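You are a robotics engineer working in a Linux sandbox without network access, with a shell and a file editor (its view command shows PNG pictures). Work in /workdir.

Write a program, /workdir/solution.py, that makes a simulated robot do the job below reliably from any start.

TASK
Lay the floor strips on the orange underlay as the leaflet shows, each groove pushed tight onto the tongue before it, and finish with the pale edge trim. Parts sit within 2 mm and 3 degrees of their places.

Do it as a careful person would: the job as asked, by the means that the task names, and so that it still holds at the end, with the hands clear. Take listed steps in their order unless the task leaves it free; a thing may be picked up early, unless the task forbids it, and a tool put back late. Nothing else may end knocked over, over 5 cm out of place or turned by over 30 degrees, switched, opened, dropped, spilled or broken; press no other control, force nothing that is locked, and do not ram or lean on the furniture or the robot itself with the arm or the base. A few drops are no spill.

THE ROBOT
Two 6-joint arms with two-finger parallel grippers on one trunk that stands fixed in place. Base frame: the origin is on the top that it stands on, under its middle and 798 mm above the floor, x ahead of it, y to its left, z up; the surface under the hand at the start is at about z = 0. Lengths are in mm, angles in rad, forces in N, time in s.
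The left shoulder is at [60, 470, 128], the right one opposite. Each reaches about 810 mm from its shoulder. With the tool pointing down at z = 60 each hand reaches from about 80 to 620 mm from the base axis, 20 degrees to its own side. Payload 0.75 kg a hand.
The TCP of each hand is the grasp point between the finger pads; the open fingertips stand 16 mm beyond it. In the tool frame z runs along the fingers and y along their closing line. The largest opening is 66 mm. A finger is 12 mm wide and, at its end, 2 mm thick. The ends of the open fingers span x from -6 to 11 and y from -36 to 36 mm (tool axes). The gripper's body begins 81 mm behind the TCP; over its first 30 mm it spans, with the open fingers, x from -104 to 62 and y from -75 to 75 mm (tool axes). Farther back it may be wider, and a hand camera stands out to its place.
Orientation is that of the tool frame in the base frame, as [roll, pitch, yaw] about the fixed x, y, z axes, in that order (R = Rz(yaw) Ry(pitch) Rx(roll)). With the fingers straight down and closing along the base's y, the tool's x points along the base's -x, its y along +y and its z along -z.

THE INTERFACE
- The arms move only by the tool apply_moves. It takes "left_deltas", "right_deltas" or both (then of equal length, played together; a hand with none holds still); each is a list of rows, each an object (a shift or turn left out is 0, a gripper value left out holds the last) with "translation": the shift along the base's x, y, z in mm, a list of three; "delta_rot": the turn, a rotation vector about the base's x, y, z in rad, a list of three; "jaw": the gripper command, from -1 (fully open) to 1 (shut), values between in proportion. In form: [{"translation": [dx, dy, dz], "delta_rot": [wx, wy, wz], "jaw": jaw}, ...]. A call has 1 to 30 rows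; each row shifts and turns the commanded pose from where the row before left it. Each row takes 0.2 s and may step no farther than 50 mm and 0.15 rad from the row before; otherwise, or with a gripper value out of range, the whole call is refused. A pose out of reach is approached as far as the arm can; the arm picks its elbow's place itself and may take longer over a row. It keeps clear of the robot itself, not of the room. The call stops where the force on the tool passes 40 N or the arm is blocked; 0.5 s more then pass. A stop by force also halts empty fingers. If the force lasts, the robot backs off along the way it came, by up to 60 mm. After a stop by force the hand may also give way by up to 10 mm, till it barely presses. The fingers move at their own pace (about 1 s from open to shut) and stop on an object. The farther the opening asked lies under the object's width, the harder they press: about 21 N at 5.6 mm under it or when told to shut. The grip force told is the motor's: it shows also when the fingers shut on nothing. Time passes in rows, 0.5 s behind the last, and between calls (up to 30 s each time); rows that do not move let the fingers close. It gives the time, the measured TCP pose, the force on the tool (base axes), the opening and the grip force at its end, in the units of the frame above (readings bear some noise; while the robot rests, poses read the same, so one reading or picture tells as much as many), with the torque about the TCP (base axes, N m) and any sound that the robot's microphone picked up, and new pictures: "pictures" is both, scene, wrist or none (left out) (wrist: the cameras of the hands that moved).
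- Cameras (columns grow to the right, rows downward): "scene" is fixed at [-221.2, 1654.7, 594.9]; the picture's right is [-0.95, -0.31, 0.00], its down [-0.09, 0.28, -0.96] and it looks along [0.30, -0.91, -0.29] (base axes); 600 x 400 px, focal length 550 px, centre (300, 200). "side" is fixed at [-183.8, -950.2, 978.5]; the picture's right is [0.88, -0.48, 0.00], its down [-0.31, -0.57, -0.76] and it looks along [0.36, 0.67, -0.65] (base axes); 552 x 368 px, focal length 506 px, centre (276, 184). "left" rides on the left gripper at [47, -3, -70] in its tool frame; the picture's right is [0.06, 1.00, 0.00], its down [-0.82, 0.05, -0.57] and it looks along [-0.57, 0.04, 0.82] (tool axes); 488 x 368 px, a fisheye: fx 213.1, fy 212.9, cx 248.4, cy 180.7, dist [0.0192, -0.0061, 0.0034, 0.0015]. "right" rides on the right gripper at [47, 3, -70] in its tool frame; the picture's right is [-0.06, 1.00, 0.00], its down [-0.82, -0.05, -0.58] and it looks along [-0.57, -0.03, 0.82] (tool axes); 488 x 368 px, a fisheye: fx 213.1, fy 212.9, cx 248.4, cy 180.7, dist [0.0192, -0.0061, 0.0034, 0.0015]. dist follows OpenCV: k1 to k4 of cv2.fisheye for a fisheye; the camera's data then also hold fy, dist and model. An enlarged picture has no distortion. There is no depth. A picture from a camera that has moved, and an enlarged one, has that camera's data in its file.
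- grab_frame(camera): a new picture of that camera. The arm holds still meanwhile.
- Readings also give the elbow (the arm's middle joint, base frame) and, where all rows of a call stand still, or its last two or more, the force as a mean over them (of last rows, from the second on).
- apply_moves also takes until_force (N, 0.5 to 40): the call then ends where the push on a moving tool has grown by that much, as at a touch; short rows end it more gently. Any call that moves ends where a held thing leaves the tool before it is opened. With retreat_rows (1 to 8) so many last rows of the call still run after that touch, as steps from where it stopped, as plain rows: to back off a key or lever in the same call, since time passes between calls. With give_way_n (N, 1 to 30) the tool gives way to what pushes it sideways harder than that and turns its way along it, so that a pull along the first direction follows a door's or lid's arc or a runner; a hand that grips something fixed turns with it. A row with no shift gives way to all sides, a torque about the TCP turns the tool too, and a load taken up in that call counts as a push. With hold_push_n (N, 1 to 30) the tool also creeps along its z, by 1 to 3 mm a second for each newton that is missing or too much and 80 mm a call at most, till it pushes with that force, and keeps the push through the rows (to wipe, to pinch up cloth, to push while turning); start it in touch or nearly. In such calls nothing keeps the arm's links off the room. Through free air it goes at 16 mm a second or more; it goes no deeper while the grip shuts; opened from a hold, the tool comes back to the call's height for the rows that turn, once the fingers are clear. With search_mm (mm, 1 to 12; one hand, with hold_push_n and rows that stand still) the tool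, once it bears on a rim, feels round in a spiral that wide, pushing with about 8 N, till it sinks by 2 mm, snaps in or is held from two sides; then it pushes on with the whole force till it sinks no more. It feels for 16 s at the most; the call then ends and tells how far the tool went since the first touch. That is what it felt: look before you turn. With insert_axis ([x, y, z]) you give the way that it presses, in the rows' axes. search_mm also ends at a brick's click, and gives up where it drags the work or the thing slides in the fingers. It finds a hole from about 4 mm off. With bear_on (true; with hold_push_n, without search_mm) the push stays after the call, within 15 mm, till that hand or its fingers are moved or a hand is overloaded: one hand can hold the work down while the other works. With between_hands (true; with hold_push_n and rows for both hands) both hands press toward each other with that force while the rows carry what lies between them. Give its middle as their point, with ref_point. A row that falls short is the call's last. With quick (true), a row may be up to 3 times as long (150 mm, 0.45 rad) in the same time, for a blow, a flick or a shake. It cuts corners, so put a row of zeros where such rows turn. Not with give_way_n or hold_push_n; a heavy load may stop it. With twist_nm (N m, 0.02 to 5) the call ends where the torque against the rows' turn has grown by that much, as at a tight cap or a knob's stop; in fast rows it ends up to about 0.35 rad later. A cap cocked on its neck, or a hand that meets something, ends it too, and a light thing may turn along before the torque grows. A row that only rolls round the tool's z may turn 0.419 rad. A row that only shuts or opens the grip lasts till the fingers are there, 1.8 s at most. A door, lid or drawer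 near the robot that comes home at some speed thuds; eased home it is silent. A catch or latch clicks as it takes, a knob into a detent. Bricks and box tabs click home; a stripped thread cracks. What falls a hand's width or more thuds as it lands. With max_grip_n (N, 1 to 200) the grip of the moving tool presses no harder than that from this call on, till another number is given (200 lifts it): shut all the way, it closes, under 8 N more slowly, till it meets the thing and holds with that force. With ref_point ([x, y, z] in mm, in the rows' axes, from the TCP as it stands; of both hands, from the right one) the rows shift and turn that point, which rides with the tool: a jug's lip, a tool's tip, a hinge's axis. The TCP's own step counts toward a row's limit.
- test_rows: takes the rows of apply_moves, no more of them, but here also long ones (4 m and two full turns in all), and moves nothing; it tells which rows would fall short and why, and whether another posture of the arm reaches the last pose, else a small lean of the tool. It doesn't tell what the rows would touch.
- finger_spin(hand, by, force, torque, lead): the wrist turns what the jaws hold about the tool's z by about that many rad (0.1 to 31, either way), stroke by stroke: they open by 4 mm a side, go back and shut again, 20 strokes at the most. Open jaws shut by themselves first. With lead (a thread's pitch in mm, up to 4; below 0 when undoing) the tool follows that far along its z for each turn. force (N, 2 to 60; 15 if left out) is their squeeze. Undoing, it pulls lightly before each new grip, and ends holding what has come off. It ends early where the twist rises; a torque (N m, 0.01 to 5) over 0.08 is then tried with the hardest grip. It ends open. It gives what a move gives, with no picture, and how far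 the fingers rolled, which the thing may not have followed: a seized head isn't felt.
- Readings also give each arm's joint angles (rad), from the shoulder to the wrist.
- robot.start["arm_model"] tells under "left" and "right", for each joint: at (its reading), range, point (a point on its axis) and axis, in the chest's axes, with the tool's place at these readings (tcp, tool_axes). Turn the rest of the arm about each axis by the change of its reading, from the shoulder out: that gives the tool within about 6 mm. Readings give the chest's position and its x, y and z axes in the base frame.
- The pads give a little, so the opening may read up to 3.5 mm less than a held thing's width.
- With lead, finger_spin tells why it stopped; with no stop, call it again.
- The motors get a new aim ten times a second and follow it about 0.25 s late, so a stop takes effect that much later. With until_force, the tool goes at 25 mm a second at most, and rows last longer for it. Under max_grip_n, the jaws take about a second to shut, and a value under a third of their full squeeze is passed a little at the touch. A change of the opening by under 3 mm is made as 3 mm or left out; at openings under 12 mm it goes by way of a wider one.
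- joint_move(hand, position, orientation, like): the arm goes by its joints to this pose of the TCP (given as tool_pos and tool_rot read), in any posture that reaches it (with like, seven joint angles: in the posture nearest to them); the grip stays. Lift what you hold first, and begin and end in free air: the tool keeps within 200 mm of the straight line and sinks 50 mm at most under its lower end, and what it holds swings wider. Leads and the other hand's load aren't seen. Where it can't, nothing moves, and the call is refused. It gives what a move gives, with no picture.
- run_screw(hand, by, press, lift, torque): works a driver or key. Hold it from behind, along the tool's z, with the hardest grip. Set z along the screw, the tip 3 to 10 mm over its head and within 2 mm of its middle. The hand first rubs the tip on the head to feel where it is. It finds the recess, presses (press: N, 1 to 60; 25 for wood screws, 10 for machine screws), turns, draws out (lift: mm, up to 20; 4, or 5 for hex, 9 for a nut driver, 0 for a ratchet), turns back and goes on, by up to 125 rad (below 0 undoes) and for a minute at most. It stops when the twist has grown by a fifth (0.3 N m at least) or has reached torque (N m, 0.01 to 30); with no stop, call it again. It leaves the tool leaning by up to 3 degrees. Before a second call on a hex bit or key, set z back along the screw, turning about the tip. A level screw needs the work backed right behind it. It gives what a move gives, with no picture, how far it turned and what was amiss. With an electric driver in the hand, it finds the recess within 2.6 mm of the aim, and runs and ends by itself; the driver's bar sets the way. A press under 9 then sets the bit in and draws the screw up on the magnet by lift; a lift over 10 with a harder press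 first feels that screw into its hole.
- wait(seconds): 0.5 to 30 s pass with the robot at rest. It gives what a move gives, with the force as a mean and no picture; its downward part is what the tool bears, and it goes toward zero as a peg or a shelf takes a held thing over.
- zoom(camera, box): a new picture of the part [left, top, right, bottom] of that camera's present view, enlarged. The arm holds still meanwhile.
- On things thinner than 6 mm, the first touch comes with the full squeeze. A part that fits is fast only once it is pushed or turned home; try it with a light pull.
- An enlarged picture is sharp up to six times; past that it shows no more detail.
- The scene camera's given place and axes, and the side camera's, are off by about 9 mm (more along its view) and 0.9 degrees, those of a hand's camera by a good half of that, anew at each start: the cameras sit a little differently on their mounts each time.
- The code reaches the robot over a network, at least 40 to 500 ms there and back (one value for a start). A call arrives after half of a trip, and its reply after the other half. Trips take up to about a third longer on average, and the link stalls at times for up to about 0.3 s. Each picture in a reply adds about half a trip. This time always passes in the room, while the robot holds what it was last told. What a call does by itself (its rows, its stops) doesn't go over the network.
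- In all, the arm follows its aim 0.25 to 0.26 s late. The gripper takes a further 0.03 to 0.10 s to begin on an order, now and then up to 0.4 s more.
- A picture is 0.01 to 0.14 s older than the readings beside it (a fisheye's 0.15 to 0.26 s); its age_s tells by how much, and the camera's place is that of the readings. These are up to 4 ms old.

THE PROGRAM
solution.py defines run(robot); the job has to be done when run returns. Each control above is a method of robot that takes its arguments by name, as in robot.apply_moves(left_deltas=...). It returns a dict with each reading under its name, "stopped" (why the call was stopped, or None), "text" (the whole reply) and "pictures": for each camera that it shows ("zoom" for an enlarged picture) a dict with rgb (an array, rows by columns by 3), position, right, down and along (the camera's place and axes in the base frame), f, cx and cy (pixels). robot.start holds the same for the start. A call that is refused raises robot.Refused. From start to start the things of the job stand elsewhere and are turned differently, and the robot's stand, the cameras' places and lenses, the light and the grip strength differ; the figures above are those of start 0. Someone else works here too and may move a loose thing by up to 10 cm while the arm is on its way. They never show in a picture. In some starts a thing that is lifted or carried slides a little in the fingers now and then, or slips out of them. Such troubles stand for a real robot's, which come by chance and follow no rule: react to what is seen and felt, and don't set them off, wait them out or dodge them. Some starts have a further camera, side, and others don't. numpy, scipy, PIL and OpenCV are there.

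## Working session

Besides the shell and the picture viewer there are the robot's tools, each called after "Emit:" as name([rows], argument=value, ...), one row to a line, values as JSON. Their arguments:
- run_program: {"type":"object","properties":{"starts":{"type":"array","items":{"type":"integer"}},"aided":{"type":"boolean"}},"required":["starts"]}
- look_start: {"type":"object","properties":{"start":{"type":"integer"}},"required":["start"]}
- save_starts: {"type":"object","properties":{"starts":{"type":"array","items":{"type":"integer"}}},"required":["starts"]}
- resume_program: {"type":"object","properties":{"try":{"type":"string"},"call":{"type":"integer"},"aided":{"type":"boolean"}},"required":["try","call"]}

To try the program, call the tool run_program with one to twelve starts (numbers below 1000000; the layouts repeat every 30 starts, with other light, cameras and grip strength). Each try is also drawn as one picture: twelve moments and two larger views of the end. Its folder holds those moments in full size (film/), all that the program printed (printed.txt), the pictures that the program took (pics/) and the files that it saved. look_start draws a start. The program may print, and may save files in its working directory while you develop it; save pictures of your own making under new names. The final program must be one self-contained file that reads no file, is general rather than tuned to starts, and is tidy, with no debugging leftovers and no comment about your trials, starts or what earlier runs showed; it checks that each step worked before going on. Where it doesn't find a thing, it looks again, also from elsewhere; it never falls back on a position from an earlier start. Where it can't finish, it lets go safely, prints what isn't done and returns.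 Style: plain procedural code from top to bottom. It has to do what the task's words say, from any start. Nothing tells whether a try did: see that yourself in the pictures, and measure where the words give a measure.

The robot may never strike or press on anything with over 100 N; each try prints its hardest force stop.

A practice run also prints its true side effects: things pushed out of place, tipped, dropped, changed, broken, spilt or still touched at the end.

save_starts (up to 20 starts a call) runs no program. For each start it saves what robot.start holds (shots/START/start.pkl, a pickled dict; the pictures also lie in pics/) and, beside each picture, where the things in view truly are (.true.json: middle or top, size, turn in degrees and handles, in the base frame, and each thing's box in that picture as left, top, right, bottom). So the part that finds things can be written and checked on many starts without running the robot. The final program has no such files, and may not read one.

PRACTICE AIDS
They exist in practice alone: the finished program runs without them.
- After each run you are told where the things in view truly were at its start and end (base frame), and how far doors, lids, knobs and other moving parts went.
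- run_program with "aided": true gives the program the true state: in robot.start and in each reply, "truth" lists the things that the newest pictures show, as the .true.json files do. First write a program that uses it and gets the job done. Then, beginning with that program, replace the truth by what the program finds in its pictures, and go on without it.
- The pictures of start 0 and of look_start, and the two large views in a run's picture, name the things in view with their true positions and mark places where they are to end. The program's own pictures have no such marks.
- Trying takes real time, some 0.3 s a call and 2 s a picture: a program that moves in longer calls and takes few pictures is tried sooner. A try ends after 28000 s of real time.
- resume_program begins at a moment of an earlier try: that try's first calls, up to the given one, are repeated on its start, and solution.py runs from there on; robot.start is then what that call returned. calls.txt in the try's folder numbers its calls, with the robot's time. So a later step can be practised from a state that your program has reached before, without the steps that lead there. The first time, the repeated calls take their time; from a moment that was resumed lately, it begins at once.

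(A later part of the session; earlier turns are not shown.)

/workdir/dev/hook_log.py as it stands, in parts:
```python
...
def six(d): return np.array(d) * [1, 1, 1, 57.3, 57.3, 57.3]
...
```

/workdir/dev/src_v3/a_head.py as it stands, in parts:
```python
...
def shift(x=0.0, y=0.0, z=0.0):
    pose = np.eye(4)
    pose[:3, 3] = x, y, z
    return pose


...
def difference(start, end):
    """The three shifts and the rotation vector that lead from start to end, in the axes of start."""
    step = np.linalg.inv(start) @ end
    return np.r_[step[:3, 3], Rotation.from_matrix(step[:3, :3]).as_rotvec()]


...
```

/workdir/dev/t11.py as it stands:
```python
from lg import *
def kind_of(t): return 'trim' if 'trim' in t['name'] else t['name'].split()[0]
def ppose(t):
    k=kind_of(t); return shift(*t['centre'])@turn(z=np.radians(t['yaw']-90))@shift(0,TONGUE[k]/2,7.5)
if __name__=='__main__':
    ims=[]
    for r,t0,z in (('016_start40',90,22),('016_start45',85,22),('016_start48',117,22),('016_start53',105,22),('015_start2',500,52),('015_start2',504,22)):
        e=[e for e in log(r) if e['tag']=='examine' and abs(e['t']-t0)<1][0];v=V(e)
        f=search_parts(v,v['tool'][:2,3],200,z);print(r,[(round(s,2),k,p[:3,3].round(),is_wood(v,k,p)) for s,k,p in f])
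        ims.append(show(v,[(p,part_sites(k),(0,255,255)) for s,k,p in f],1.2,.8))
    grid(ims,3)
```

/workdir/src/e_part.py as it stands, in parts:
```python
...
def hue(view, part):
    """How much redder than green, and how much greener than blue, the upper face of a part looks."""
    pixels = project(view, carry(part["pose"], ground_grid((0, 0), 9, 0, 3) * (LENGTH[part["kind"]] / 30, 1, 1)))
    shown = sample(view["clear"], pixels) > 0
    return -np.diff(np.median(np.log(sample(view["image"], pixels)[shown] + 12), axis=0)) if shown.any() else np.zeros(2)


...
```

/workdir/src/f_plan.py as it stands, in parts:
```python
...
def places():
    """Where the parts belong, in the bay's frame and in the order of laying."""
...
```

```bash
cd /workdir; cat src/f_plan.py; cat dev/hook_log.py dev/hook_stress.py dev/build.sh dev/lg.py dev/s2.py dev/fin.py
```

```text
# ---------------------------------------------------------------- planning

def places():
    """Where the parts belong, in the bay's frame and in the order of laying."""
    found, y = [], STARTER_Y
    for number, row in enumerate(ROWS):
        x = -LENGTH["trim"] / 2
        for index, kind in enumerate(row):
            found.append({"kind": kind, "pose": shift(x + LENGTH[kind] / 2, y - WIDTH[kind] / 2, THICK), "row": number + 1,
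                          "first": index == 0, "last": index == len(row) - 1, "front": y - TONGUE["long"]})
            x += LENGTH[kind]
        y -= WIDTH[row[0]]
    return found


def bodies(job, but=None):
    """What stands in the work area, as poses with the corners of a box."""
    found = [(job["bay"], box(x, y, (-UNDERLAY_Z, z))) for x, y, z in (
        ((-BAY_X, BAY_X), (-BAY_Y, BAY_Y), 0), ((-BAY_X, BAY_X), (WALL_Y, BAY_Y), WALL_Z),
        ((-RAIL_X, RAIL_X), (STARTER_Y - TONGUE["long"], WALL_Y), THICK),
        ((-BAY_X, -RAIL_X), (-BAY_Y, BAY_Y), RAIL_Z), ((RAIL_X, BAY_X), (-BAY_Y, BAY_Y), RAIL_Z))]
    found += [(job["bay"] @ place["pose"], part_box(place["kind"])) for place in job["laid"]]
    return found + [(part["pose"], part_box(part["kind"])) for part in job["loose"] if part is not but]


def hand_points(width):
    """Points on the fingers and the gripper's body, in the tool's frame."""
    points = [(x, side * y, FINGER_TIP - height) for height in (2, 8, 14, 22, 32, 44, 56, 75) for side in (-1, 1)
              for x in (-6 - 0.3 * height, 6 + 0.15 * height) for y in (width / 2, width / 2 + 4 + np.tan(TAPER) * height)]
    return np.array(points + [(x, y, -81) for x in (-104, -50, 0, 62) for y in (-75, -25, 25, 75)] + [(70, 0, -58)], float)


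def crowding(points, obstacles):
    """How deep points reach into obstacles and past the ends of the work area, in all."""
    depth = max((points[:, 0] - 0.5 * points[:, 2]).max() - WORK_X[1], 0) / 4 + max(WORK_X[0] - points[:, 0].min(), 0) / 4
    for pose, corners in obstacles:
        local = (points - pose[:3, 3]) @ pose[:3, :3]
        depth += max(np.minimum(local - corners[0], corners[-1] - local).min(1).max(), 0)
    return depth


def strain(hand, pose, width, obstacles):
    """The cost of working at a pose and of coming down on it; infinite if the arm can't."""
    if not (reachable(hand, pose) and reachable(hand, shift(z=25) @ pose)):
        return np.inf
    stretch = max(np.linalg.norm(wrist_reach(hand, pose)) - 540, 0) / 30
    return stretch ** 2 + crowding(carry(pose, hand_points(width)), obstacles)


def open_width(kind):
    return WIDTH[kind] + TONGUE[kind] + 12


def fingertips(way, lean):
    """The pose of the TCP when the lower corner of the fingertips is level with the origin."""
    return shift(z=4 * abs(np.sin(lean))) @ turn(z=way) @ turn(y=lean) @ DOWN @ shift(z=-FINGER_TIP)


def grips(kind):
    """The ways to hold a part by its long sides, as a cost and the pose of the TCP in the part's frame."""
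    return [(20 * lean ** 2 + abs(x) / 12, shift(x, -TONGUE[kind] / 2, 1 - THICK) @ fingertips(way, lean))
            for x in {"short": (0, -12, 12), "long": (0, -30, 30), "trim": (0, -45, 45)}[kind]
            for way in (0, np.pi) for lean in (0, -0.15, 0.15, -0.3, 0.3, -0.43, -0.55)]


def best_push(job, hand, place, x):
    """The cost and, in the part's frame, the pose in which shut fingers touch its front, x from its middle."""
    kind, obstacles = place["kind"], bodies(job)
    options = []
    for roll in (0, 0.2, 0.4, -0.2):
        touch = shift(x, -WIDTH[kind] / 2 - TONGUE[kind] - 2 - 7 * np.tan(TAPER - roll), (4.0 if TONGUE[kind] else 6.0) - THICK) @ turn(x=roll)
        for pose, lean in [(touch @ fingertips(way, lean), lean) for way in (0, np.pi) for lean in (0, -0.15, 0.15, -0.3, 0.3, -0.45)]:
            effort = sum(strain(hand, job["bay"] @ place["pose"] @ shift(y=y) @ pose, 0, obstacles) for y in (-SET_BACK - 8, 6)) / 2
            options.append((effort + 10 * lean ** 2 + 10 * roll ** 2 + (roll < 0), pose))
    return min(options, key=lambda option: option[0])


def pusher(job, hand, place, x):
    """The cost, hand and pose for pushing a part home that this hand has laid."""
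    options = [(cost + 8 * (other != hand), other, pose) for other in HANDS for cost, pose in [best_push(job, other, place, x)]]
    return min(options, key=lambda option: option[0])


def entry(place):
    """The pose, in the bay's frame, in which a part is lowered beside the rail or its neighbour.

    The last part of a row is tipped, so that its far end clears the other rail.
    """
    half = LENGTH[place["kind"]] / 2
    near = 2.5 if place["first"] else 5.0
    far = RAIL_Z + 3.5 if place["last"] else near
    return place["pose"] @ shift(6, -SET_BACK, (near + far) / 2) @ turn(y=(near - far) / (2 * half))


def laying_costs(job, hand, place):
    """For each grip, the cost of laying a part with it and pushing it home."""
    push, obstacles = pusher(job, hand, place, 0)[0], bodies(job)
    poses = entry(place), place["pose"] @ shift(-8, -SET_BACK)
    return np.array([push + cost + sum(strain(hand, job["bay"] @ pose @ grip, open_width(place["kind"]) - 5, obstacles) for pose in poses) / 2
                     for cost, grip in grips(place["kind"])])


def holding_costs(hand, kind, pose, obstacles):
    """For each grip, the cost of taking a part up from a pose or putting it down there."""
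    return np.array([strain(hand, pose @ grip, open_width(kind), obstacles) for _, grip in grips(kind)])


def awkwardness(job, part):
    """The cost of the easiest way to take a part up."""
    return min(holding_costs(hand, part["kind"], part["pose"], bodies(job, part)).min() for hand in HANDS)


def swept(kind, margin):
    """Points just above the ground along both long sides of a lying part, in its frame."""
    corners = part_box(kind, margin)
    return np.concatenate([np.linspace(corners[k], corners[k + 4], 40) for k in (0, 2)]) + (0, 0, 1)


def plan_drag(job, part):
    """Chooses the hand, the pose in which it presses on a part's uppermost face, and the way to draw the part; or None."""
    kind, pose, obstacles = part["kind"], part["pose"], bodies(job, part)
    if is_steep(part):
        ways = [side * 40 * pose[:3, 2] * (1, 1, 0) / np.linalg.norm(pose[:2, 2]) for side in (1, -1)]
        costs = [-200 * pose[2, 2], 0]
    else:
        ways = [30 * np.array([np.cos(angle), np.sin(angle), 0]) for angle in heading(pose) + np.arange(8) * np.pi / 4]
        costs = [min(min(holding_costs(hand, kind, shift(*way) @ pose, obstacles).min() for hand in HANDS), 60) for way in ways]
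    axis = np.abs(pose[2, :3]).argmax()
    top = carry(pose, (0, 0, -THICK / 2)) + pose[:3, axis] * np.sign(pose[2, axis]) * (LENGTH[kind], WIDTH[kind], THICK)[axis] / 2
    touches = [(hand, shift(*top) @ fingertips(heading(pose) + k * np.pi / 2, lean), lean)
               for hand in HANDS for k in range(4) for lean in (0, -0.25, 0.25, -0.5)]
    options = []
    for way, cost in zip(ways, costs):
        bumps = sum(crowding(carry(pose, swept(kind, 0)) + share * way + (0, 0, 3), obstacles) for share in (0.4, 0.7, 1.2))
        for hand, touch, lean in touches:
            effort = max(strain(hand, shift(*share * way) @ touch, 0, obstacles) for share in (0, 0.5, 1))
            options += [(cost + 2 * bumps + 2 * effort + 20 * lean ** 2, (hand, touch, way))] * (effort < 8)
    return min(options, key=lambda option: option[0], default=(0, None))[1]


def resting_places(job, part, place):
    """Poses in the bay's frame where a part can lie for a while: on the bare underlay or on the finished rows."""
    kind, obstacles = part["kind"], bodies(job, part)
    found = []
    for x in (-80, -40, 0, 40, 80):
        for y in (-90, -60, -30, 0, 30, 60):
            for angle in np.arange(4) * np.pi / 2:
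                on_rows = y - 28 > place["front"]
                pose = shift(x, y, THICK * (1 + on_rows)) @ turn(z=angle)
                if crowding(carry(job["bay"] @ pose, swept(kind, 8)), obstacles) == 0:
                    found.append(pose)
    return found


def plan(job, part, place):
    """Chooses how to bring a part toward its place: (hand, grip, resting place or None if it is laid at once), or None.

    A part that lies upside down is taken off its middle, to leave room for the other hand.
    """
    kind, obstacles = part["kind"], bodies(job, part)
    others = dict(job, loose=[other for other in job["loose"] if other is not part])
    taking = {hand: holding_costs(hand, kind, part["pose"], obstacles) for hand in HANDS}
    laying = {hand: laying_costs(others, hand, place) for hand in HANDS}
    options = [(taking[hand] + laying[hand], hand, None) for hand in HANDS]
    awkward = np.array([cost for cost, _ in grips(kind)])
    if part["flipped"]:
        central = np.array([abs(carry(grip, (0, 0, FINGER_TIP))[0]) < 5 for _, grip in grips(kind)])
        options = [(taking[hand] + awkward + 1000 * central, hand, None) for hand in HANDS]
    elif min(costs.min() for costs, _, _ in options) > 12:
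        for spot in resting_places(job, part, place):
            resting = {hand: holding_costs(hand, kind, job["bay"] @ spot, obstacles) for hand in HANDS}
            onward = min((resting[hand] + laying[hand]).min() for hand in HANDS)
            options += [(taking[hand] + awkward + resting[hand] + onward + 10, hand, spot) for hand in HANDS]
    costs, hand, spot = min(options, key=lambda option: option[0].min())
    return (hand, grips(kind)[costs.argmin()][1], spot) if np.isfinite(costs.min()) else None


def viewpoints(hand, target, distance, yaws, back):
    """Poses, with their costs, in which the fingers point down at a target, drawn back toward the camera."""
    toward = (shoulder(hand) - target)[:2] / np.linalg.norm((shoulder(hand) - target)[:2])
    slants = [toward * slant for slant in np.arange(-0.3, 0.8, 0.05)] + [(slant, 0) for slant in (0.1, 0.2, 0.3, 0.45)]
    options = [(np.hypot(x, y), shift(*target) @ turn(-y, x) @ turn(z=yaw) @ DOWN @ shift(back, 0, -distance)) for x, y in slants for yaw in yaws]
    return [(20 * slant + crowding(carry(pose, hand_points(66)), []), pose) for slant, pose in options if reachable(hand, pose)]


def nearer_hand(pose):
    return "left" if pose[1, 3] > 0 else "right"




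# ======================= development only
import pickle, time, traceback
OUT = open('out.txt', 'w'); LOG = []; DEV = {'stack': []}
np.set_printoptions(precision=1, suppress=True, linewidth=200)
def say(*a): print('t%.0f' % DEV['job']['reply']['t'] if 'job' in DEV else '', *a, file=OUT, flush=True)
def six(d): return np.array(d) * [1, 1, 1, 57.3, 57.3, 57.3]
def short(x):
    if isinstance(x, np.ndarray) and x.shape == (4, 4): return '[%.1f %.1f %.1f y%.0f]' % (*x[:3, 3], np.degrees(heading(x)))
    if isinstance(x, dict): return '{%s %s%s}' % (x.get('kind', ''), short(x['pose']) if 'pose' in x else '', ' s%.2f' % x['score'] if 'score' in x else '')
    if isinstance(x, (tuple, list)): return '(' + ' '.join(short(y) for y in x[:4]) + ')'
    if isinstance(x, float): return '%.2f' % x
    return str(x)
def pack(view):
    v = {k: x for k, x in view.items() if k not in ('image', 'clear')}
    v['picture'] = dict(view['picture'], rgb=cv2.imencode('.png', view['picture']['rgb'])[1]); v['clear'] = cv2.imencode('.png', view['clear'])[1]
    return v
def record(tag, view, **kw):
    job = DEV['job']
    LOG.append(dict(tag=tag, view=pack(view), t=job['reply']['t'], bay=job['bay'], laid=len(job['laid']), truth=DEV.get('truth'), call=DEV['calls'], fits=[],
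                    loose=[dict(p) for p in job['loose']], stack=list(DEV['stack']), **kw))
    with open('log.pk', 'ab') as f:
        if len(LOG) > 1: pickle.dump(LOG.pop(0), f)
    DEV['n'] = DEV.get('n', -1) + 1
def trace(name):
    f = globals()[name]
    def g(*a, **k):
        DEV['job'] = a[0]; DEV['stack'].append(name); args = [short(x) for x in a[1:]]; t0 = time.process_time()
        r = f(*a, **k); DEV['stack'].pop()
        say(' ' * len(DEV['stack']) + name, *args, '->', short(r), '#%d v%d cpu%.0f' % (DEV['calls'], DEV.get('n', -1), time.process_time() - t0)); return r
    globals()[name] = g
for name in TRACED if 'TRACED' in globals() else 'find_bay measure_bay survey examine plan pick hover rest insert bring look_back push widest_gap tighten touch_underlay push_home lay seam_gap tongue_side groove_side trace_tumbled drag plan_drag turn_over is_upside_down'.split():
    if name in globals(): trace(name)
_look, _enlarge, _move, _play, _fit_part, _follow_bay, _survey, _run = look, enlarge, move, play, fit_part, follow_bay, survey, run
def look(job, hand):
    v = _look(job, hand); record(DEV['stack'][-1] if DEV['stack'] else '', v, hand=hand); return v
def enlarge(job, view, points):
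    v = _enlarge(job, view, points); record('zoom', v, hand=v['hand']); return v
def play(job, hand, rows):
    ok = _play(job, hand, rows)
    if not ok: say('   STOP', job['reply']['stopped'], [l for l in job['reply']['text'].split('\n') if 'reach' in l], short(tool(job, hand)), 'op', opening(job, hand))
    return ok
def move(job, hand, goal, step=35.0, touching=False, width=None):
    ok = _move(job, hand, goal, step, touching, width)
    if DEV['stack'] and DEV['stack'][-1] in ('pick', 'insert', 'push', 'touch_underlay', 'rest', 'drag') and goal[2, 3] < 110 or 'turn_over' in DEV['stack']:
        e = (tool(job, hand) - goal)[:3, 3]
        if DEV['stack'][-1] != 'pick': e = e @ job['bay'][:3, :3]
        say('      .', hand[0], 'T' if touching else 'f', goal[:3, 3], 'err', e, six(difference(goal, tool(job, hand)))[3:], 'F', np.array(job['reply'][hand + '_wrist_force']) @ job['bay'][:3, :3], 'op', opening(job, hand))
    return ok
def fit_part(view, kind, pose, *a, **k):
    r = _fit_part(view, kind, pose, *a, **k)
    if DEV['stack'] and DEV['stack'][-1] in ('pick', 'turn_over', 'hover', 'look_back', 'seam_gap', 'tongue_side', 'groove_side'):
        say('      . fit', six(difference(pose, r['pose'])), 's%.2f m%.1f' % (r['score'], r['merit']), r['pinned']); LOG[-1]['fits'].append(dict(r, guess=pose))
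    return r
def follow_bay(job, view, place):
    b = job['bay']; r = _follow_bay(job, view, place); say('      . bay', six(difference(b, job['bay']))[[0, 1, 5]], r); return r
def survey(job, hand):
    _survey(job, hand); say('   loose', *['%s%.2f(%d,%d,%d)' % (p['kind'][0], p['score'], *p['pose'][:3, 3]) for p in job['loose']])
class Spy:
    def __init__(self, robot): self.robot = robot; self.start = robot.start; self.Refused = robot.Refused; DEV['calls'] = 0
    def __getattr__(self, name):
        def call(**k):
            r = getattr(self.robot, name)(**k); DEV['calls'] += 1
            if r.get('truth') is not None and name == 'grab_frame': DEV['truth'] = r['truth']
            if r.get('sound') or 'thud' in r.get('text', ''): say('   SOUND', r.get('sound'), [l for l in r['text'].split('\n') if 'thud' in l])
            return r
        return call
def run(robot):
    try: _run(Spy(robot))
    except Exception: say(traceback.format_exc()); print(traceback.format_exc()[-600:])
    say('END cpu', time.process_time())
    with open('log.pk', 'ab') as f:
        for e in LOG: pickle.dump(e, f)
def true_near(part):
    T = [t for t in DEV.get('truth') or [] if part['kind'] in t['name']]
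    t = min(T, key=lambda t: np.linalg.norm(part['pose'][:2, 3] - t['centre'][:2]), default=None)
    return '%s y%d tilt %d' % (t['centre'], t['yaw'] - 90, t['tilt']) if t else ''
_trace_tumbled, _tumbled_parts, _examine = trace_tumbled, tumbled_parts, examine
def tumbled_parts(*a):
    r = _tumbled_parts(*a); say('   tumbled', *['%.2f(%d,%d,%d t%d)' % (p['score'], *carry(p['pose'], (0, 0, -7.5)), np.degrees(np.arccos(p['pose'][2, 2]))) for p in r[:4]]); LOG[-1]['fits'] = [dict(p, merit=p['score']) for p in r[:1]]; return r
def examine(job, part):
    fell = part['fallen']; r = _examine(job, part)
    if fell or not r or part['flipped'] or part['pose'][2, 2] < .99:
        say('   FOUND' if r else '   LOST', carry(part['pose'], (0, 0, -7.5)), 'tilt %d' % np.degrees(np.arccos(min(part['pose'][2, 2], 1))), 'flipped' * part['flipped'], 'awk %.0f' % min(awkwardness(job, part), 999), '| true', true_near(part))
    return r


def edge_spot(job, rng):
    u, w = rng.uniform(-1, 1), rng.normal(0, 14); front = places()[len(job['laid'])]['front']
    x, y = [(150 * u, 150 + w), (150 * u, 150 + w), (150 * u, -142 + w), (165 + w, 130 * u), (-165 + w, 130 * u), (130 * u, front + w), (130 * u, front - 30 + w)][rng.integers(7)]
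    return job['bay'] @ shift(x, y) @ turn(z=rng.integers(4) * np.pi / 2 + rng.normal(0, .25))
_bring = bring
def bring(job, hand, part, place, grip, spot):
    rng = DEV.setdefault('rng', np.random.default_rng(int(job['bay'][0, 3] * 1000)))
    n, kind = len(job['laid']), part['kind']
    if n in DEV.setdefault('done', set()) or rng.random() > P_EVENT: return _bring(job, hand, part, place, grip, spot)
    DEV['done'].add(n)
    if abs(carry(grip, (0, 0, FINGER_TIP))[0]) > 8 and rng.random() < P_FLIP:
        say('EVENT flip'); part['flipped'] = True
        r = _bring(job, hand, part, place, grip, None)
        if kind == 'trim': job['trim_axis'] = -job['trim_axis']
        return r
    for _ in range(2000):
        tilt = [(0, 0), (rng.uniform(.9, 1.3), 0), (-rng.uniform(.9, 1.3), 0), (0, rng.uniform(.8, 1.2)), (0, -rng.uniform(.8, 1.2))][rng.integers(5 if kind == 'short' else 3)]
        flat = edge_spot(job, rng); goal = flat @ turn(*tilt) @ grip; goal[2, 3] = 108 if any(tilt) else CLEAR_Z
        above = raised(flat @ grip, 115); above[:2, 3] = goal[:2, 3]
        if all(reachable(hand, p) for p in [above] + path(hand, above, goal, 30)) and reachable(hand, goal) and crowding(carry(goal, hand_points(66)), bodies(job)) < 1 and 160 < flat[0, 3] < 520: break
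    say('EVENT drop', kind, np.round(tilt, 1), difference(job['bay'], flat)[:2])
    travel(job, hand, above); move(job, hand, goal); set_jaws(job, hand, 66); move(job, hand, shift(z=25) @ above)
    part.update(pose=level(flat, 40), sided=False, fallen=True)
    if kind == 'trim': job['trim_axis'] = flat[:3, 0]
    return False
P_EVENT, P_FLIP = 0.75, 0.5
#!/bin/bash
cd /workdir; cat src/[a-h]_*.py "$@" > solution.py; python3 -m py_compile solution.py && wc -l solution.py; rm -rf __pycache__
import sys,time,pickle,glob; sys.path.insert(0,'/workdir/dev')
from data import grid
for f in sorted(glob.glob('/workdir/src/[a-h]_*.py')): exec(open(f).read())
np.set_printoptions(precision=2,suppress=True,linewidth=200)
def six(d): return np.array(d)*[1,1,1,57.3,57.3,57.3]
def log(run):
    import os
    d=glob.glob(f'/workdir/runs/{run}')[0]
    if os.path.exists(d+'/log.pkl'): return pickle.load(open(d+'/log.pkl','rb'))
    L=[];f=open(d+'/log.pk','rb')
    while True:
        try: L.append(pickle.load(f))
        except EOFError: return L
def V(e):
    v=dict(e['view']);v['picture']=dict(v['picture'],rgb=cv2.imdecode(v['picture']['rgb'],1));v['clear']=cv2.imdecode(v['clear'],0)
    v['image']=cv2.GaussianBlur(v['picture']['rgb'].astype(np.float32),(0,0),.7);return v
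def show(v,items=(),k=1,gain=None,txt=''):
    im=v['picture']['rgb'].copy()
    if gain: im=np.clip(255*(im/255.)**gain,0,255).astype(np.uint8)
    im[v['clear']==0]=im[v['clear']==0]*.7+[0,0,50]
    if k!=1: im=cv2.resize(im,None,fx=k,fy=k,interpolation=cv2.INTER_CUBIC)
    for pose,sites,col in items:
        for q in project(v,carry(pose,sites[:,:3])): cv2.circle(im,(int((q[0]+.5)*k*16),int((q[1]+.5)*k*16)),20,col,-1,cv2.LINE_AA,4)
    cv2.putText(im,txt,(4,14),0,.5,(255,255,255));return im
from fin import *
ims=[]
for a in sys.argv[1:]:
    r,i=a.rsplit(':',1);L=log('*'+r)
    for i in map(int,i.split(',')):
        e=L[i];v=V(e);items=[]
        if e['fits']:
            f=max(e['fits'],key=lambda f:f['merit']);items=[(f['pose'],part_sites(v,f['kind'],f['pose'])[0],(0,255,255))]
        if e['truth'] and e['tag']!='zoom':
            near=sorted([t for t in e['truth'] if 'strip' in t['name'] or 'trim' in t['name']],key=lambda t:np.linalg.norm(t['centre'][:2]-v['tool'][:2,3]))[:2]
            print(r,i,e['tag'],v['tool'][:3,3].round(),[(t['name'][:4],t['centre'],t['yaw'],t['tilt']) for t in near])
        im=show(v,items,1.3,.8,'%s %d %s'%(r,i,e['tag']));o=np.zeros((478,634,3),np.uint8);im=im[:478,:634];o[:im.shape[0],:im.shape[1]]=im;ims.append(o)
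grid(ims,3 if len(ims)>4 else 2)
from t11 import *
def truth_parts(T):
    b=[t for t in T if 'bay' in t['name']][0]
    bay=shift(*b['centre'][:2],UNDERLAY_Z)@turn(z=np.radians(b['yaw']))
    return bay,[(kind_of(t),ppose(t),t) for t in T if 'strip' in t['name'] or 'trim' in t['name']]
if __name__=='__main__':
  for d in sorted(glob.glob('/workdir/runs/%s*'%sys.argv[1])):
    L=log(d.split('/')[-1]);T=[e['truth'] for e in L if e['truth']]
    if len(sys.argv)>2: print(T[-1][:2])
    bay,P=truth_parts(T[-1]);s=''
    for pl in places():
        ds=[six(difference(bay@pl['pose'],p)) for k,p,t in P if k==pl['kind']]
        if not ds: s+=' ?';continue
        dd=min(ds,key=lambda x:np.hypot(*x[:2]))
        s+=' (%.1f %.1f %.1f)'%(dd[0],dd[1],dd[5]) if np.hypot(*dd[:2])<20 else ' -'
    print(d[-3:],s)
```

```bash
cd /workdir/dev; cat > g1.py <<'E'
from fin import *
rows=[]
for d in sorted(glob.glob('/workdir/runs/024*')):
    L=log(d.split('/')[-1])
    for i,e in enumerate(L):
        if e['tag']=='widest_gap' and e['fits'] and 'seam_gap' in e['stack']:
            v=V(e);f=max(e['fits'],key=lambda f:f['merit']);pl=places()[e['laid']]
            home=e['bay']@pl['pose']
            h=hue(v,f)
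            # bare underlay in front
            front=hue(v,dict(kind='short',pose=home@shift(14,-48,-15))) if pl['row']<5 else np.zeros(2)
            rows.append((f['score'],d[-3:],i,e['laid'],f['merit'],f['pinned'],six(difference(home,f['pose']))[[0,1,2,5]],h,front))
rows.sort(key=lambda r:r[0])
for r in rows[:25]+rows[-3:]: print('%.2f'%r[0],*r[1:4],'%.1f'%r[4],*r[5:])
print(len(rows)); H=np.array([r[7] for r in rows]);print(H.min(0),H.max(0));H=np.array([r[8] for r in rows if r[8].any()]);print(H.min(0),H.max(0))
E
python3 -W ignore g1.py
```

```text
0.39 233 60 4 14.3 False [ 0.22 -0.46 -0.86 -0.68] [0.35 0.4 ] [0.64 0.43]
0.41 233 47 3 23.3 False [ 0.02 -0.13 -0.11 -0.01] [0.35 0.39] [0.62 0.44]
0.41 233 46 3 23.2 False [-0.42 -0.29  0.09  0.14] [0.35 0.39] [0.64 0.44]
0.47 207 47 4 13.0 False [ 0.78  0.27 -2.18  0.17] [0.45 0.49] [0.69 0.5 ]
0.50 233 23 0 22.8 False [0.09 0.1  0.78 0.05] [0.33 0.35] [0.59 0.4 ]
0.51 233 59 4 16.4 False [-0.31  1.15 -0.69  0.64] [0.35 0.4 ] [0.63 0.43]
0.52 207 23 0 22.8 True [-1.14  1.1  -1.61  0.42] [0.41 0.47] [0.55 0.41]
0.52 263 97 10 21.7 True [-0.41 -0.53  0.96 -0.42] [0.23 0.46] [0. 0.]
0.52 207 48 4 14.6 False [ 0.17  0.53 -0.28 -0.08] [0.45 0.49] [0.72 0.51]
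0.54 242 91 10 23.2 True [ 0.77 -0.9   0.06 -0.1 ] [0.21 0.44] [0. 0.]
0.54 209 100 10 22.1 True [-0.82 -0.65  0.06 -0.24] [0.27 0.54] [0. 0.]
0.54 247 97 10 24.1 True [-0.74 -1.32  0.19 -0.09] [0.18 0.43] [0. 0.]
0.54 207 29 1 25.1 True [-0.88  2.56  0.87  0.23] [0.4  0.44] [0.61 0.46]
0.54 251 278 10 24.0 True [ 0.31 -1.52  0.89  0.04] [0.26 0.49] [0. 0.]
0.55 240 108 10 24.8 True [ 0.06 -0.32  0.16 -0.1 ] [0.18 0.46] [0. 0.]
0.56 205 200 10 23.9 True [ 0.15 -1.32  0.27 -0.1 ] [0.21 0.5 ] [0. 0.]
0.56 204 128 10 23.5 True [-2.45 -1.39  0.56 -0.49] [0.27 0.52] [0. 0.]
0.56 208 91 10 24.1 True [ 2.49 -0.74  0.27 -0.27] [0.22 0.46] [0. 0.]
0.58 204 78 8 28.1 True [-2.68  0.82 -0.06 -0.14] [0.48 0.49] [0.81 0.6 ]
0.58 206 111 10 23.0 True [ 1.68 -0.12  0.17 -0.4 ] [0.22 0.43] [0. 0.]
0.58 208 69 7 23.0 True [-0.17 -0.81 -0.33 -0.07] [0.43 0.43] [0.73 0.53]
0.58 204 54 4 16.0 True [-1.06 -0.99  0.    0.13] [0.48 0.51] [0.82 0.64]
0.58 263 56 4 18.5 False [-0.14  0.48  0.78  0.33] [0.46 0.47] [0.68 0.45]
0.59 233 39 2 23.1 True [ 0.48 -2.3  -0.12  1.04] [0.33 0.36] [0.58 0.34]
0.60 204 66 6 28.5 True [-0.71 -0.12  0.71 -0.59] [0.46 0.47] [0.82 0.67]
0.79 242 23 0 33.4 True [-1.23  0.7  -0.67 -0.03] [0.4  0.38] [0.73 0.53]
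0.79 251 53 5 36.6 True [ 0.54 -0.72  0.26 -0.19] [0.48 0.48] [0.82 0.57]
0.81 251 265 9 22.6 True [-0.61 -1.69 -0.12  0.08] [0.47 0.45] [0.71 0.52]
129
[0.18 0.34] [0.49 0.54]
[0.55 0.34] [0.84 0.67]
```

```bash
cd /workdir; ls runs | tail -14; for s in 205 251 206; do echo == $s; grep -E "EVENT|FOUND|LOST|tumbled |turn_over|  drag|plan_drag|STOP|pick .*None|insert.*False|hover.*None|seam_gap.*None|look_back.*False|END| lay |^t[0-9]+ lay|survey" runs/024_start$s/out.txt | cut -c1-200; done
```

```text
023_start202
023_start203
024_start204
024_start205
024_start206
024_start207
024_start208
024_start209
024_start233
024_start240
024_start242
024_start247
024_start251
024_start263
== 205
t84 survey left -> None #50 v14 cpu5
t99 survey right -> None #57 v17 cpu7
t136   insert right {long [-70.0 69.5 15.0 y0]} [2.8 -2.5 1.9 y-0] -> False #76 v21 cpu0
t178 lay {long [-70.0 69.5 15.0 y0]} -> True #106 v24 cpu3
t200    STOP stopped in row 10 (right hand): the held thing left the tool; the commanded pose is now the measured one [] [464.4 -303.7 98.1 y177] op 0.0
t200   hover right {long [70.0 69.5 15.0 y0]} [-1.2 -2.5 -0.8 y180] [76.0 51.5 23.8 y0] -> None #120 v27 cpu0
t216    tumbled 0.91(476,-336,33 t8) 0.24(327,-322,39 t6) 0.23(463,-291,32 t4) 0.20(482,-383,23 t16)
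t234    tumbled 0.83(476,-336,32 t1) 0.23(664,-220,23 t12) 0.18(326,-322,39 t18) 0.17(455,-479,22 t19)
t234   trace_tumbled {long [465.8 -301.3 24.0 y-3] s1.00} True -> False #139 v36 cpu18
t260    LOST [ 465.8 -301.3   16.5] tilt 0  awk 5 | true [460.0, -322.0, 17.0] y-181 tilt 0
t338 lay {long [70.0 69.5 15.0 y0]} -> True #190 v45 cpu33
t397 lay {short [-105.0 24.5 15.0 y0]} -> True #237 v51 cpu3
t463 lay {long [0.0 24.5 15.0 y0]} -> True #280 v57 cpu3
t484    STOP stopped in row 5 (left hand): the held thing left the tool; the commanded pose is now the measured one [] [403.0 376.1 100.9 y178] op 0.0
t484    hover left {short [105.0 24.5 15.0 y0]} [-1.0 -2.5 -0.8 y180] [-40.0 -90.0 15.0 y0] -> None #294 v60 cpu0
t500    tumbled 0.98(405,380,16 t2) 0.40(475,372,29 t25) 0.38(268,419,29 t13) 0.36(328,409,36 t17)
t500   trace_tumbled {short [404.1 378.6 24.0 y-2] s1.00} True -> True #305 v65 cpu6
t510    FOUND [404.5 379.1  17.5] tilt 1  awk 0 | true [399.0, 376.0, 17.0] y-2 tilt 0
t588 lay {short [105.0 24.5 15.0 y0]} -> True #369 v74 cpu12
t652 lay {long [-70.0 -20.5 15.0 y0]} -> True #413 v80 cpu3
t666  pick right {long [311.7 -432.8 27.5 y-153] s1.00} [-0.0 -2.5 2.0 y180] -> None #419 v83 cpu0
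t732 lay {long [70.0 -20.5 15.0 y0]} -> True #464 v90 cpu4
t791 lay {short [-105.0 -65.5 15.0 y0]} -> True #510 v96 cpu2
t819    tumbled 0.53(276,-441,35 t13) 0.52(386,-484,18 t9) 0.44(431,-440,25 t5)
t819   trace_tumbled {long [311.7 -432.8 27.5 y-153] s1.00} False -> True #523 v102 cpu6
t849    LOST [ 276.2 -441.3   35.1] tilt 13  awk 0 | true [281.0, -363.0, 17.0] y-142 tilt 0
t877    STOP stopped in row 1 (right hand): the held thing left the tool; the commanded pose is now the measured one [] [291.9 -358.2 98.4 y-142] op 0.0
t877   hover right {long [0.0 -65.5 15.0 y0]} [-0.1 -2.5 -0.9 y-0] [6.0 -83.5 20.0 y0] -> None #547 v110 cpu0
t894    tumbled 0.97(293,-370,21 t8) 0.55(180,-332,18 t2) 0.53(303,-482,20 t5) 0.47(273,-435,25 t15)
t894   trace_tumbled {long [293.4 -360.2 24.0 y-142] s1.00} True -> True #558 v115 cpu6
t903    FOUND [ 293.2 -371.2   19.3] tilt 7  awk 0 | true [285.0, -369.0, 17.0] y-144 tilt 0
t955 lay {long [0.0 -65.5 15.0 y0]} -> True #599 v121 cpu35
t976    FOUND [329.2 405.2  16.5] tilt 14  awk 0 | true [322.0, 404.0, 16.0] y-88 tilt 14
t1037 lay {short [105.0 -65.5 15.0 y0]} -> True #650 v129 cpu9
t1076    tumbled 0.27(189,-184,24 t14) 0.23(274,-397,130 t54) 0.15(234,-214,76 t26)
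t1076   trace_tumbled {trim [346.2 -202.0 17.7 y180] s0.54} False -> False #664 v135 cpu6
t1094    LOST [ 346.2 -201.9   10.2] tilt 0  awk 21 | true [365.0, 175.0, 17.0] y-180 tilt 0
t1129    tumbled 0.20(243,140,73 t31) 0.14(383,147,25 t24) 0.10(382,312,103 t43)
t1129   trace_tumbled {trim [373.2 143.1 20.1 y-0] s0.48} False -> False #683 v144 cpu6
t1169    LOST [363.7 147.7  13.7] tilt 0  awk 22 | true [365.0, 175.0, 17.0] y-180 tilt 0
t1227    LOST [367.6 137.8  24. ] tilt 16  awk 16 | true [365.0, 175.0, 17.0] y-180 tilt 0
t1294    tumbled 0.25(211,134,74 t29) 0.17(355,148,18 t7) 0.15(371,175,29 t10)
t1294   trace_tumbled {trim [363.2 151.8 15.8 y-1] s1.00} False -> False #737 v172 cpu6
t1305    LOST [373.7 149.5  18.9] tilt 0  awk 18 | true [365.0, 175.0, 17.0] y-180 tilt 0
t1341    tumbled 0.16(337,138,31 t70) 0.16(212,139,72 t28) 0.16(242,113,70 t30) 0.09(411,125,46 t3)
t1341   trace_tumbled {trim [373.7 149.4 26.4 y180] s1.00} False -> False #753 v180 cpu6
t1402    LOST [367.4 146.9  20.2] tilt 1  awk 22 | true [365.0, 175.0, 17.0] y-180 tilt 0
t1472 lay {trim [0.0 -102.0 15.0 y0]} -> True #822 v200 cpu148
t1513 END cpu 274.71676485
== 251
t72 survey left -> None #47 v14 cpu5
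t86 survey right -> None #54 v17 cpu8
t138 lay {long [-70.0 69.5 15.0 y0]} -> True #95 v23 cpu3
t189 lay {long [70.0 69.5 15.0 y0]} -> True #135 v29 cpu3
t233 lay {short [-105.0 24.5 15.0 y0]} -> True #177 v35 cpu2
t286 lay {long [0.0 24.5 15.0 y0]} -> True #221 v41 cpu3
t289    FOUND [316.8 415.3  13.1] tilt 13  awk 0 | true [322.0, 414.0, 13.0] y-191 tilt 13
t338 lay {short [105.0 24.5 15.0 y0]} -> True #265 v47 cpu2
t390 lay {long [-70.0 -20.5 15.0 y0]} -> True #308 v53 cpu3
t433 lay {long [70.0 -20.5 15.0 y0]} -> True #348 v59 cpu3
t473    tumbled 1.14(290,284,17 t0) 0.37(170,245,23 t10) 0.33(171,355,36 t26) 0.28(218,257,39 t39)
t473   trace_tumbled {short [290.1 284.0 26.8 y178] s1.00} False -> True #366 v67 cpu6
t499    LOST [290.7 284.2  17.3] tilt 0  awk 0 | true [295.0, 282.0, 17.0] y-182 tilt 0
t512    FOUND [427.8 426.9  12.8] tilt 9  awk 0 | true [435.0, 423.0, 13.0] y-262 tilt 9
t580 lay {short [-105.0 -65.5 15.0 y0]} -> True #437 v80 cpu33
t626 lay {long [0.0 -65.5 15.0 y0]} -> True #477 v86 cpu3
t657  survey right -> None #485 v90 cpu27
t685    tumbled 0.55(617,-213,29 t14) 0.32(608,-155,17 t9) 0.31(617,-257,31 t16) 0.30(634,-59,44 t31)
t685   trace_tumbled {short [598.3 -160.7 24.5 y-90] s0.54} False -> False #499 v97 cpu5
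t720    tumbled 0.49(605,-200,25 t14) 0.42(646,-228,47 t89) 0.28(620,-153,62 t65)
t720   trace_tumbled {short [609.8 -160.3 26.7 y-90] s1.00} False -> True #513 v104 cpu5
t728    LOST [ 608.1 -202.4   39.6] tilt 54  awk 2 | true [394.0, -7.0, 40.0] y4 tilt 0
t763    tumbled 0.50(612,-201,19 t13) 0.34(638,-151,29 t22) 0.33(733,-212,24 t9) 0.33(646,-77,38 t29)
t763   trace_tumbled {short [601.1 -202.8 46.2 y-90] s1.00} False -> False #539 v119 cpu6
t784    LOST [ 604.7 -202.2   42.4] tilt 55  awk 1 | true [394.0, -7.0, 40.0] y4 tilt 0
t819  survey left -> None #556 v127 cpu22
t875  survey right -> None #571 v134 cpu38
t904    tumbled 0.50(612,-201,20 t5) 0.36(669,-181,31 t78) 0.34(645,-229,53 t89) 0.28(609,-88,23 t14)
t904   trace_tumbled {short [583.2 -161.6 39.3 y-96] s0.54} False -> False #585 v141 cpu5
t919    LOST [ 583.1 -161.6   31.8] tilt 0  awk 3 | true [394.0, -7.0, 40.0] y4 tilt 0
t969  survey left -> None #604 v150 cpu33
t1005    tumbled 1.12(290,284,15 t0) 0.39(168,236,19 t7) 0.33(158,362,37 t59) 0.29(215,230,26 t17)
t1005   trace_tumbled {short [288.6 285.7 23.0 y178] s0.83} False -> True #620 v157 cpu5
t1036    LOST [291.1 283.3  17.2] tilt 1  awk 0 | true [295.0, 282.0, 17.0] y-182 tilt 0
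t1065    tumbled 0.27(615,126,56 t65) 0.20(602,153,26 t18) 0.20(604,37,28 t21) 0.16(616,91,27 t15)
t1065   trace_tumbled {short [582.9 145.1 38.9 y-72] s0.50} False -> False #647 v170 cpu6
t1080    LOST [582.9 145.2  31.4] tilt 0  awk 1 | true [394.0, -7.0, 40.0] y4 tilt 0
t1110    tumbled 0.39(653,-229,40 t89) 0.37(588,-182,42 t68)
t1110   trace_tumbled {short [595.1 -169.6 35.9 y-85] s0.53} False -> False #666 v179 cpu5
t1125    LOST [ 594.5 -169.1   28.5] tilt 6  awk 999 | true [394.0, -7.0, 40.0] y4 tilt 0
t1150  survey right -> None #678 v185 cpu18
t1184    tumbled 0.31(626,-172,36 t51) 0.19(599,-89,38 t66) 0.13(265,-146,44 t9) 0.13(387,-116,43 t14)
t1184   trace_tumbled {short [436.2 -115.4 30.2 y95] s0.65} False -> False #692 v192 cpu6
t1202    LOST [ 436.2 -115.6   22.7] tilt 1  awk 14 | true [394.0, -7.0, 40.0] y4 tilt 0
t1226  survey left -> None #705 v198 cpu16
t1258    tumbled 0.32(625,133,33 t28) 0.28(606,44,24 t8) 0.24(596,113,33 t77) 0.21(645,-94,40 t30)
t1258   trace_tumbled {short [594.1 65.7 41.8 y-93] s0.48} False -> False #721 v205 cpu5
t1274    LOST [594.2  65.6  34.3] tilt 0  awk 999 | true [394.0, -7.0, 40.0] y4 tilt 0
t1312  survey right -> None #736 v212 cpu26
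t1342    tumbled 0.58(611,-201,22 t14) 0.35(654,-229,41 t88) 0.32(627,-151,57 t64) 0.29(608,-25,23 t15)
t1342   trace_tumbled {short [604.2 -160.0 22.8 y-90] s0.53} False -> True #750 v219 cpu5
t1371    LOST [ 611.4 -201.    22.1] tilt 14  awk 12 | true [394.0, -7.0, 40.0] y4 tilt 0
t1406  survey left -> None #769 v228 cpu23
t1465  survey right -> None #784 v235 cpu42
t1495    tumbled 0.51(635,-201,30 t24) 0.43(611,-203,33 t73) 0.32(610,-38,29 t22) 0.31(633,-153,59 t64)
t1495   trace_tumbled {short [589.3 -165.5 38.9 y-99] s0.52} False -> False #798 v242 cpu6
t1511    LOST [ 589.2 -165.6   31.4] tilt 0  awk 4 | true [394.0, -7.0, 40.0] y4 tilt 0
t1563  survey left -> None #817 v251 cpu35
t1661 lay {short [105.0 -65.5 15.0 y0]} -> True #888 v265 cpu526
t1748 lay {trim [0.0 -102.0 15.0 y0]} -> True #955 v278 cpu5
t1775 END cpu 607.340647622
== 206
t78 survey left -> None #54 v14 cpu5
t91 survey right -> None #61 v17 cpu7
t116    STOP stopped in row 19 (right hand): the held thing left the tool; the commanded pose is now the measured one [] [420.5 -144.7 99.5 y-138] op 0.0
t116   hover right {long [-70.0 69.5 15.0 y0]} [3.8 -2.5 2.6 y180] [-64.0 51.5 17.5 y0] -> None #75 v20 cpu0
t132    tumbled 0.53(415,-172,52 t6) 0.22(315,-171,38 t14) 0.20(590,-199,38 t38) 0.19(332,-129,61 t32)
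t132   trace_tumbled {long [416.0 -145.5 47.0 y42] s1.00} True -> True #86 v25 cpu7
t140    FOUND [ 414.8 -172.1   53.1] tilt 9  awk 0 | true [424.0, -172.0, 52.0] y75 tilt 9
t194 lay {long [-70.0 69.5 15.0 y0]} -> True #126 v31 cpu10
t215    STOP stopped in row 5 (right hand): the held thing left the tool; the commanded pose is now the measured one [] [284.9 -326.0 98.0 y1] op 0.0
t215   hover right {long [70.0 69.5 15.0 y0]} [-1.1 -2.5 2.0 y180] [76.0 51.5 23.8 y0] -> None #140 v34 cpu0
t235    tumbled 1.07(283,-325,17 t1) 0.40(278,-371,30 t15) 0.34(166,-314,21 t3) 0.29(261,-274,22 t11)
t235   trace_tumbled {long [283.7 -328.4 24.0 y-179] s1.00} True -> True #152 v39 cpu6
t244    FOUND [ 284.8 -327.5   16.5] tilt 5  awk 0 | true [291.0, -324.0, 17.0] y-180 tilt 0
t248  pick right {long [284.8 -326.8 23.9 y180] s1.00} [-0.0 -2.5 2.0 y180] -> None #158 v42 cpu0
t310 lay {long [70.0 69.5 15.0 y0]} -> True #206 v49 cpu12
t363 lay {short [-105.0 24.5 15.0 y0]} -> True #248 v55 cpu2
t421 lay {long [0.0 24.5 15.0 y0]} -> True #293 v62 cpu4
t450   insert left {short [105.0 24.5 15.0 y0]} [-14.8 -2.2 1.7 y-180] -> False #309 v66 cpu0
t452   insert left {short [105.0 24.5 15.0 y0]} [-16.7 -0.9 3.9 y-180] -> False #311 v67 cpu0
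t484 lay {short [105.0 24.5 15.0 y0]} -> True #340 v70 cpu3
t549 lay {long [-70.0 -20.5 15.0 y0]} -> True #385 v76 cpu3
t605 lay {long [70.0 -20.5 15.0 y0]} -> True #428 v82 cpu2
t654 lay {short [-105.0 -65.5 15.0 y0]} -> True #470 v88 cpu2
t705 lay {long [0.0 -65.5 15.0 y0]} -> True #514 v94 cpu3
t770 lay {short [105.0 -65.5 15.0 y0]} -> True #561 v100 cpu2
t835 lay {trim [0.0 -102.0 15.0 y0]} -> True #613 v111 cpu4
t872 END cpu 66.708473423
```

```bash
cd /workdir; sed -n '/^t433 lay/,/^t512/p' runs/024_start251/out.txt | cut -c1-170 | head -90
```

```text
t433 lay {long [70.0 -20.5 15.0 y0]} -> True #348 v59 cpu3
t473    tumbled 1.14(290,284,17 t0) 0.37(170,245,23 t10) 0.33(171,355,36 t26) 0.28(218,257,39 t39)
t473   trace_tumbled {short [290.1 284.0 26.8 y178] s1.00} False -> True #366 v67 cpu6
t499  examine {short [289.6 283.8 23.0 y-3] s0.78} -> False #373 v70 cpu29
t499    LOST [290.7 284.2  17.3] tilt 0  awk 0 | true [295.0, 282.0, 17.0] y-182 tilt 0
t508       . bay [ 3.4  3.  -0.1] True
t512       . fit [ 0.  -0.1 -0.2  0.4  0.  -0.1] s0.79 m23.2 True
```

```bash
cd /workdir/dev; python3 -W ignore s2.py 024_start251:60,61,62,68,69,70
```

```text
024_start251 60 examine [289. 284.  98.] [('shor', [295.0, 282.0, 17.0], -92.0, 0), ('pale', [365.0, 175.0, 17.0], -90.0, 0)]
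024_start251 61 examine [290. 303. 192.] [('shor', [295.0, 282.0, 17.0], -92.0, 0), ('pale', [365.0, 175.0, 17.0], -90.0, 0)]
024_start251 62 examine [292. 300. 104.] [('shor', [295.0, 282.0, 17.0], -92.0, 0), ('pale', [365.0, 175.0, 17.0], -90.0, 0)]
024_start251 68 examine [292. 266. 102.] [('shor', [295.0, 282.0, 17.0], -92.0, 0), ('pale', [365.0, 175.0, 17.0], -90.0, 0)]
024_start251 69 examine [291. 302. 195.] [('shor', [295.0, 282.0, 17.0], -92.0, 0), ('pale', [365.0, 175.0, 17.0], -90.0, 0)]
024_start251 70 examine [291. 284. 196.] [('shor', [295.0, 282.0, 17.0], -92.0, 0), ('pale', [365.0, 175.0, 17.0], -90.0, 0)]
```

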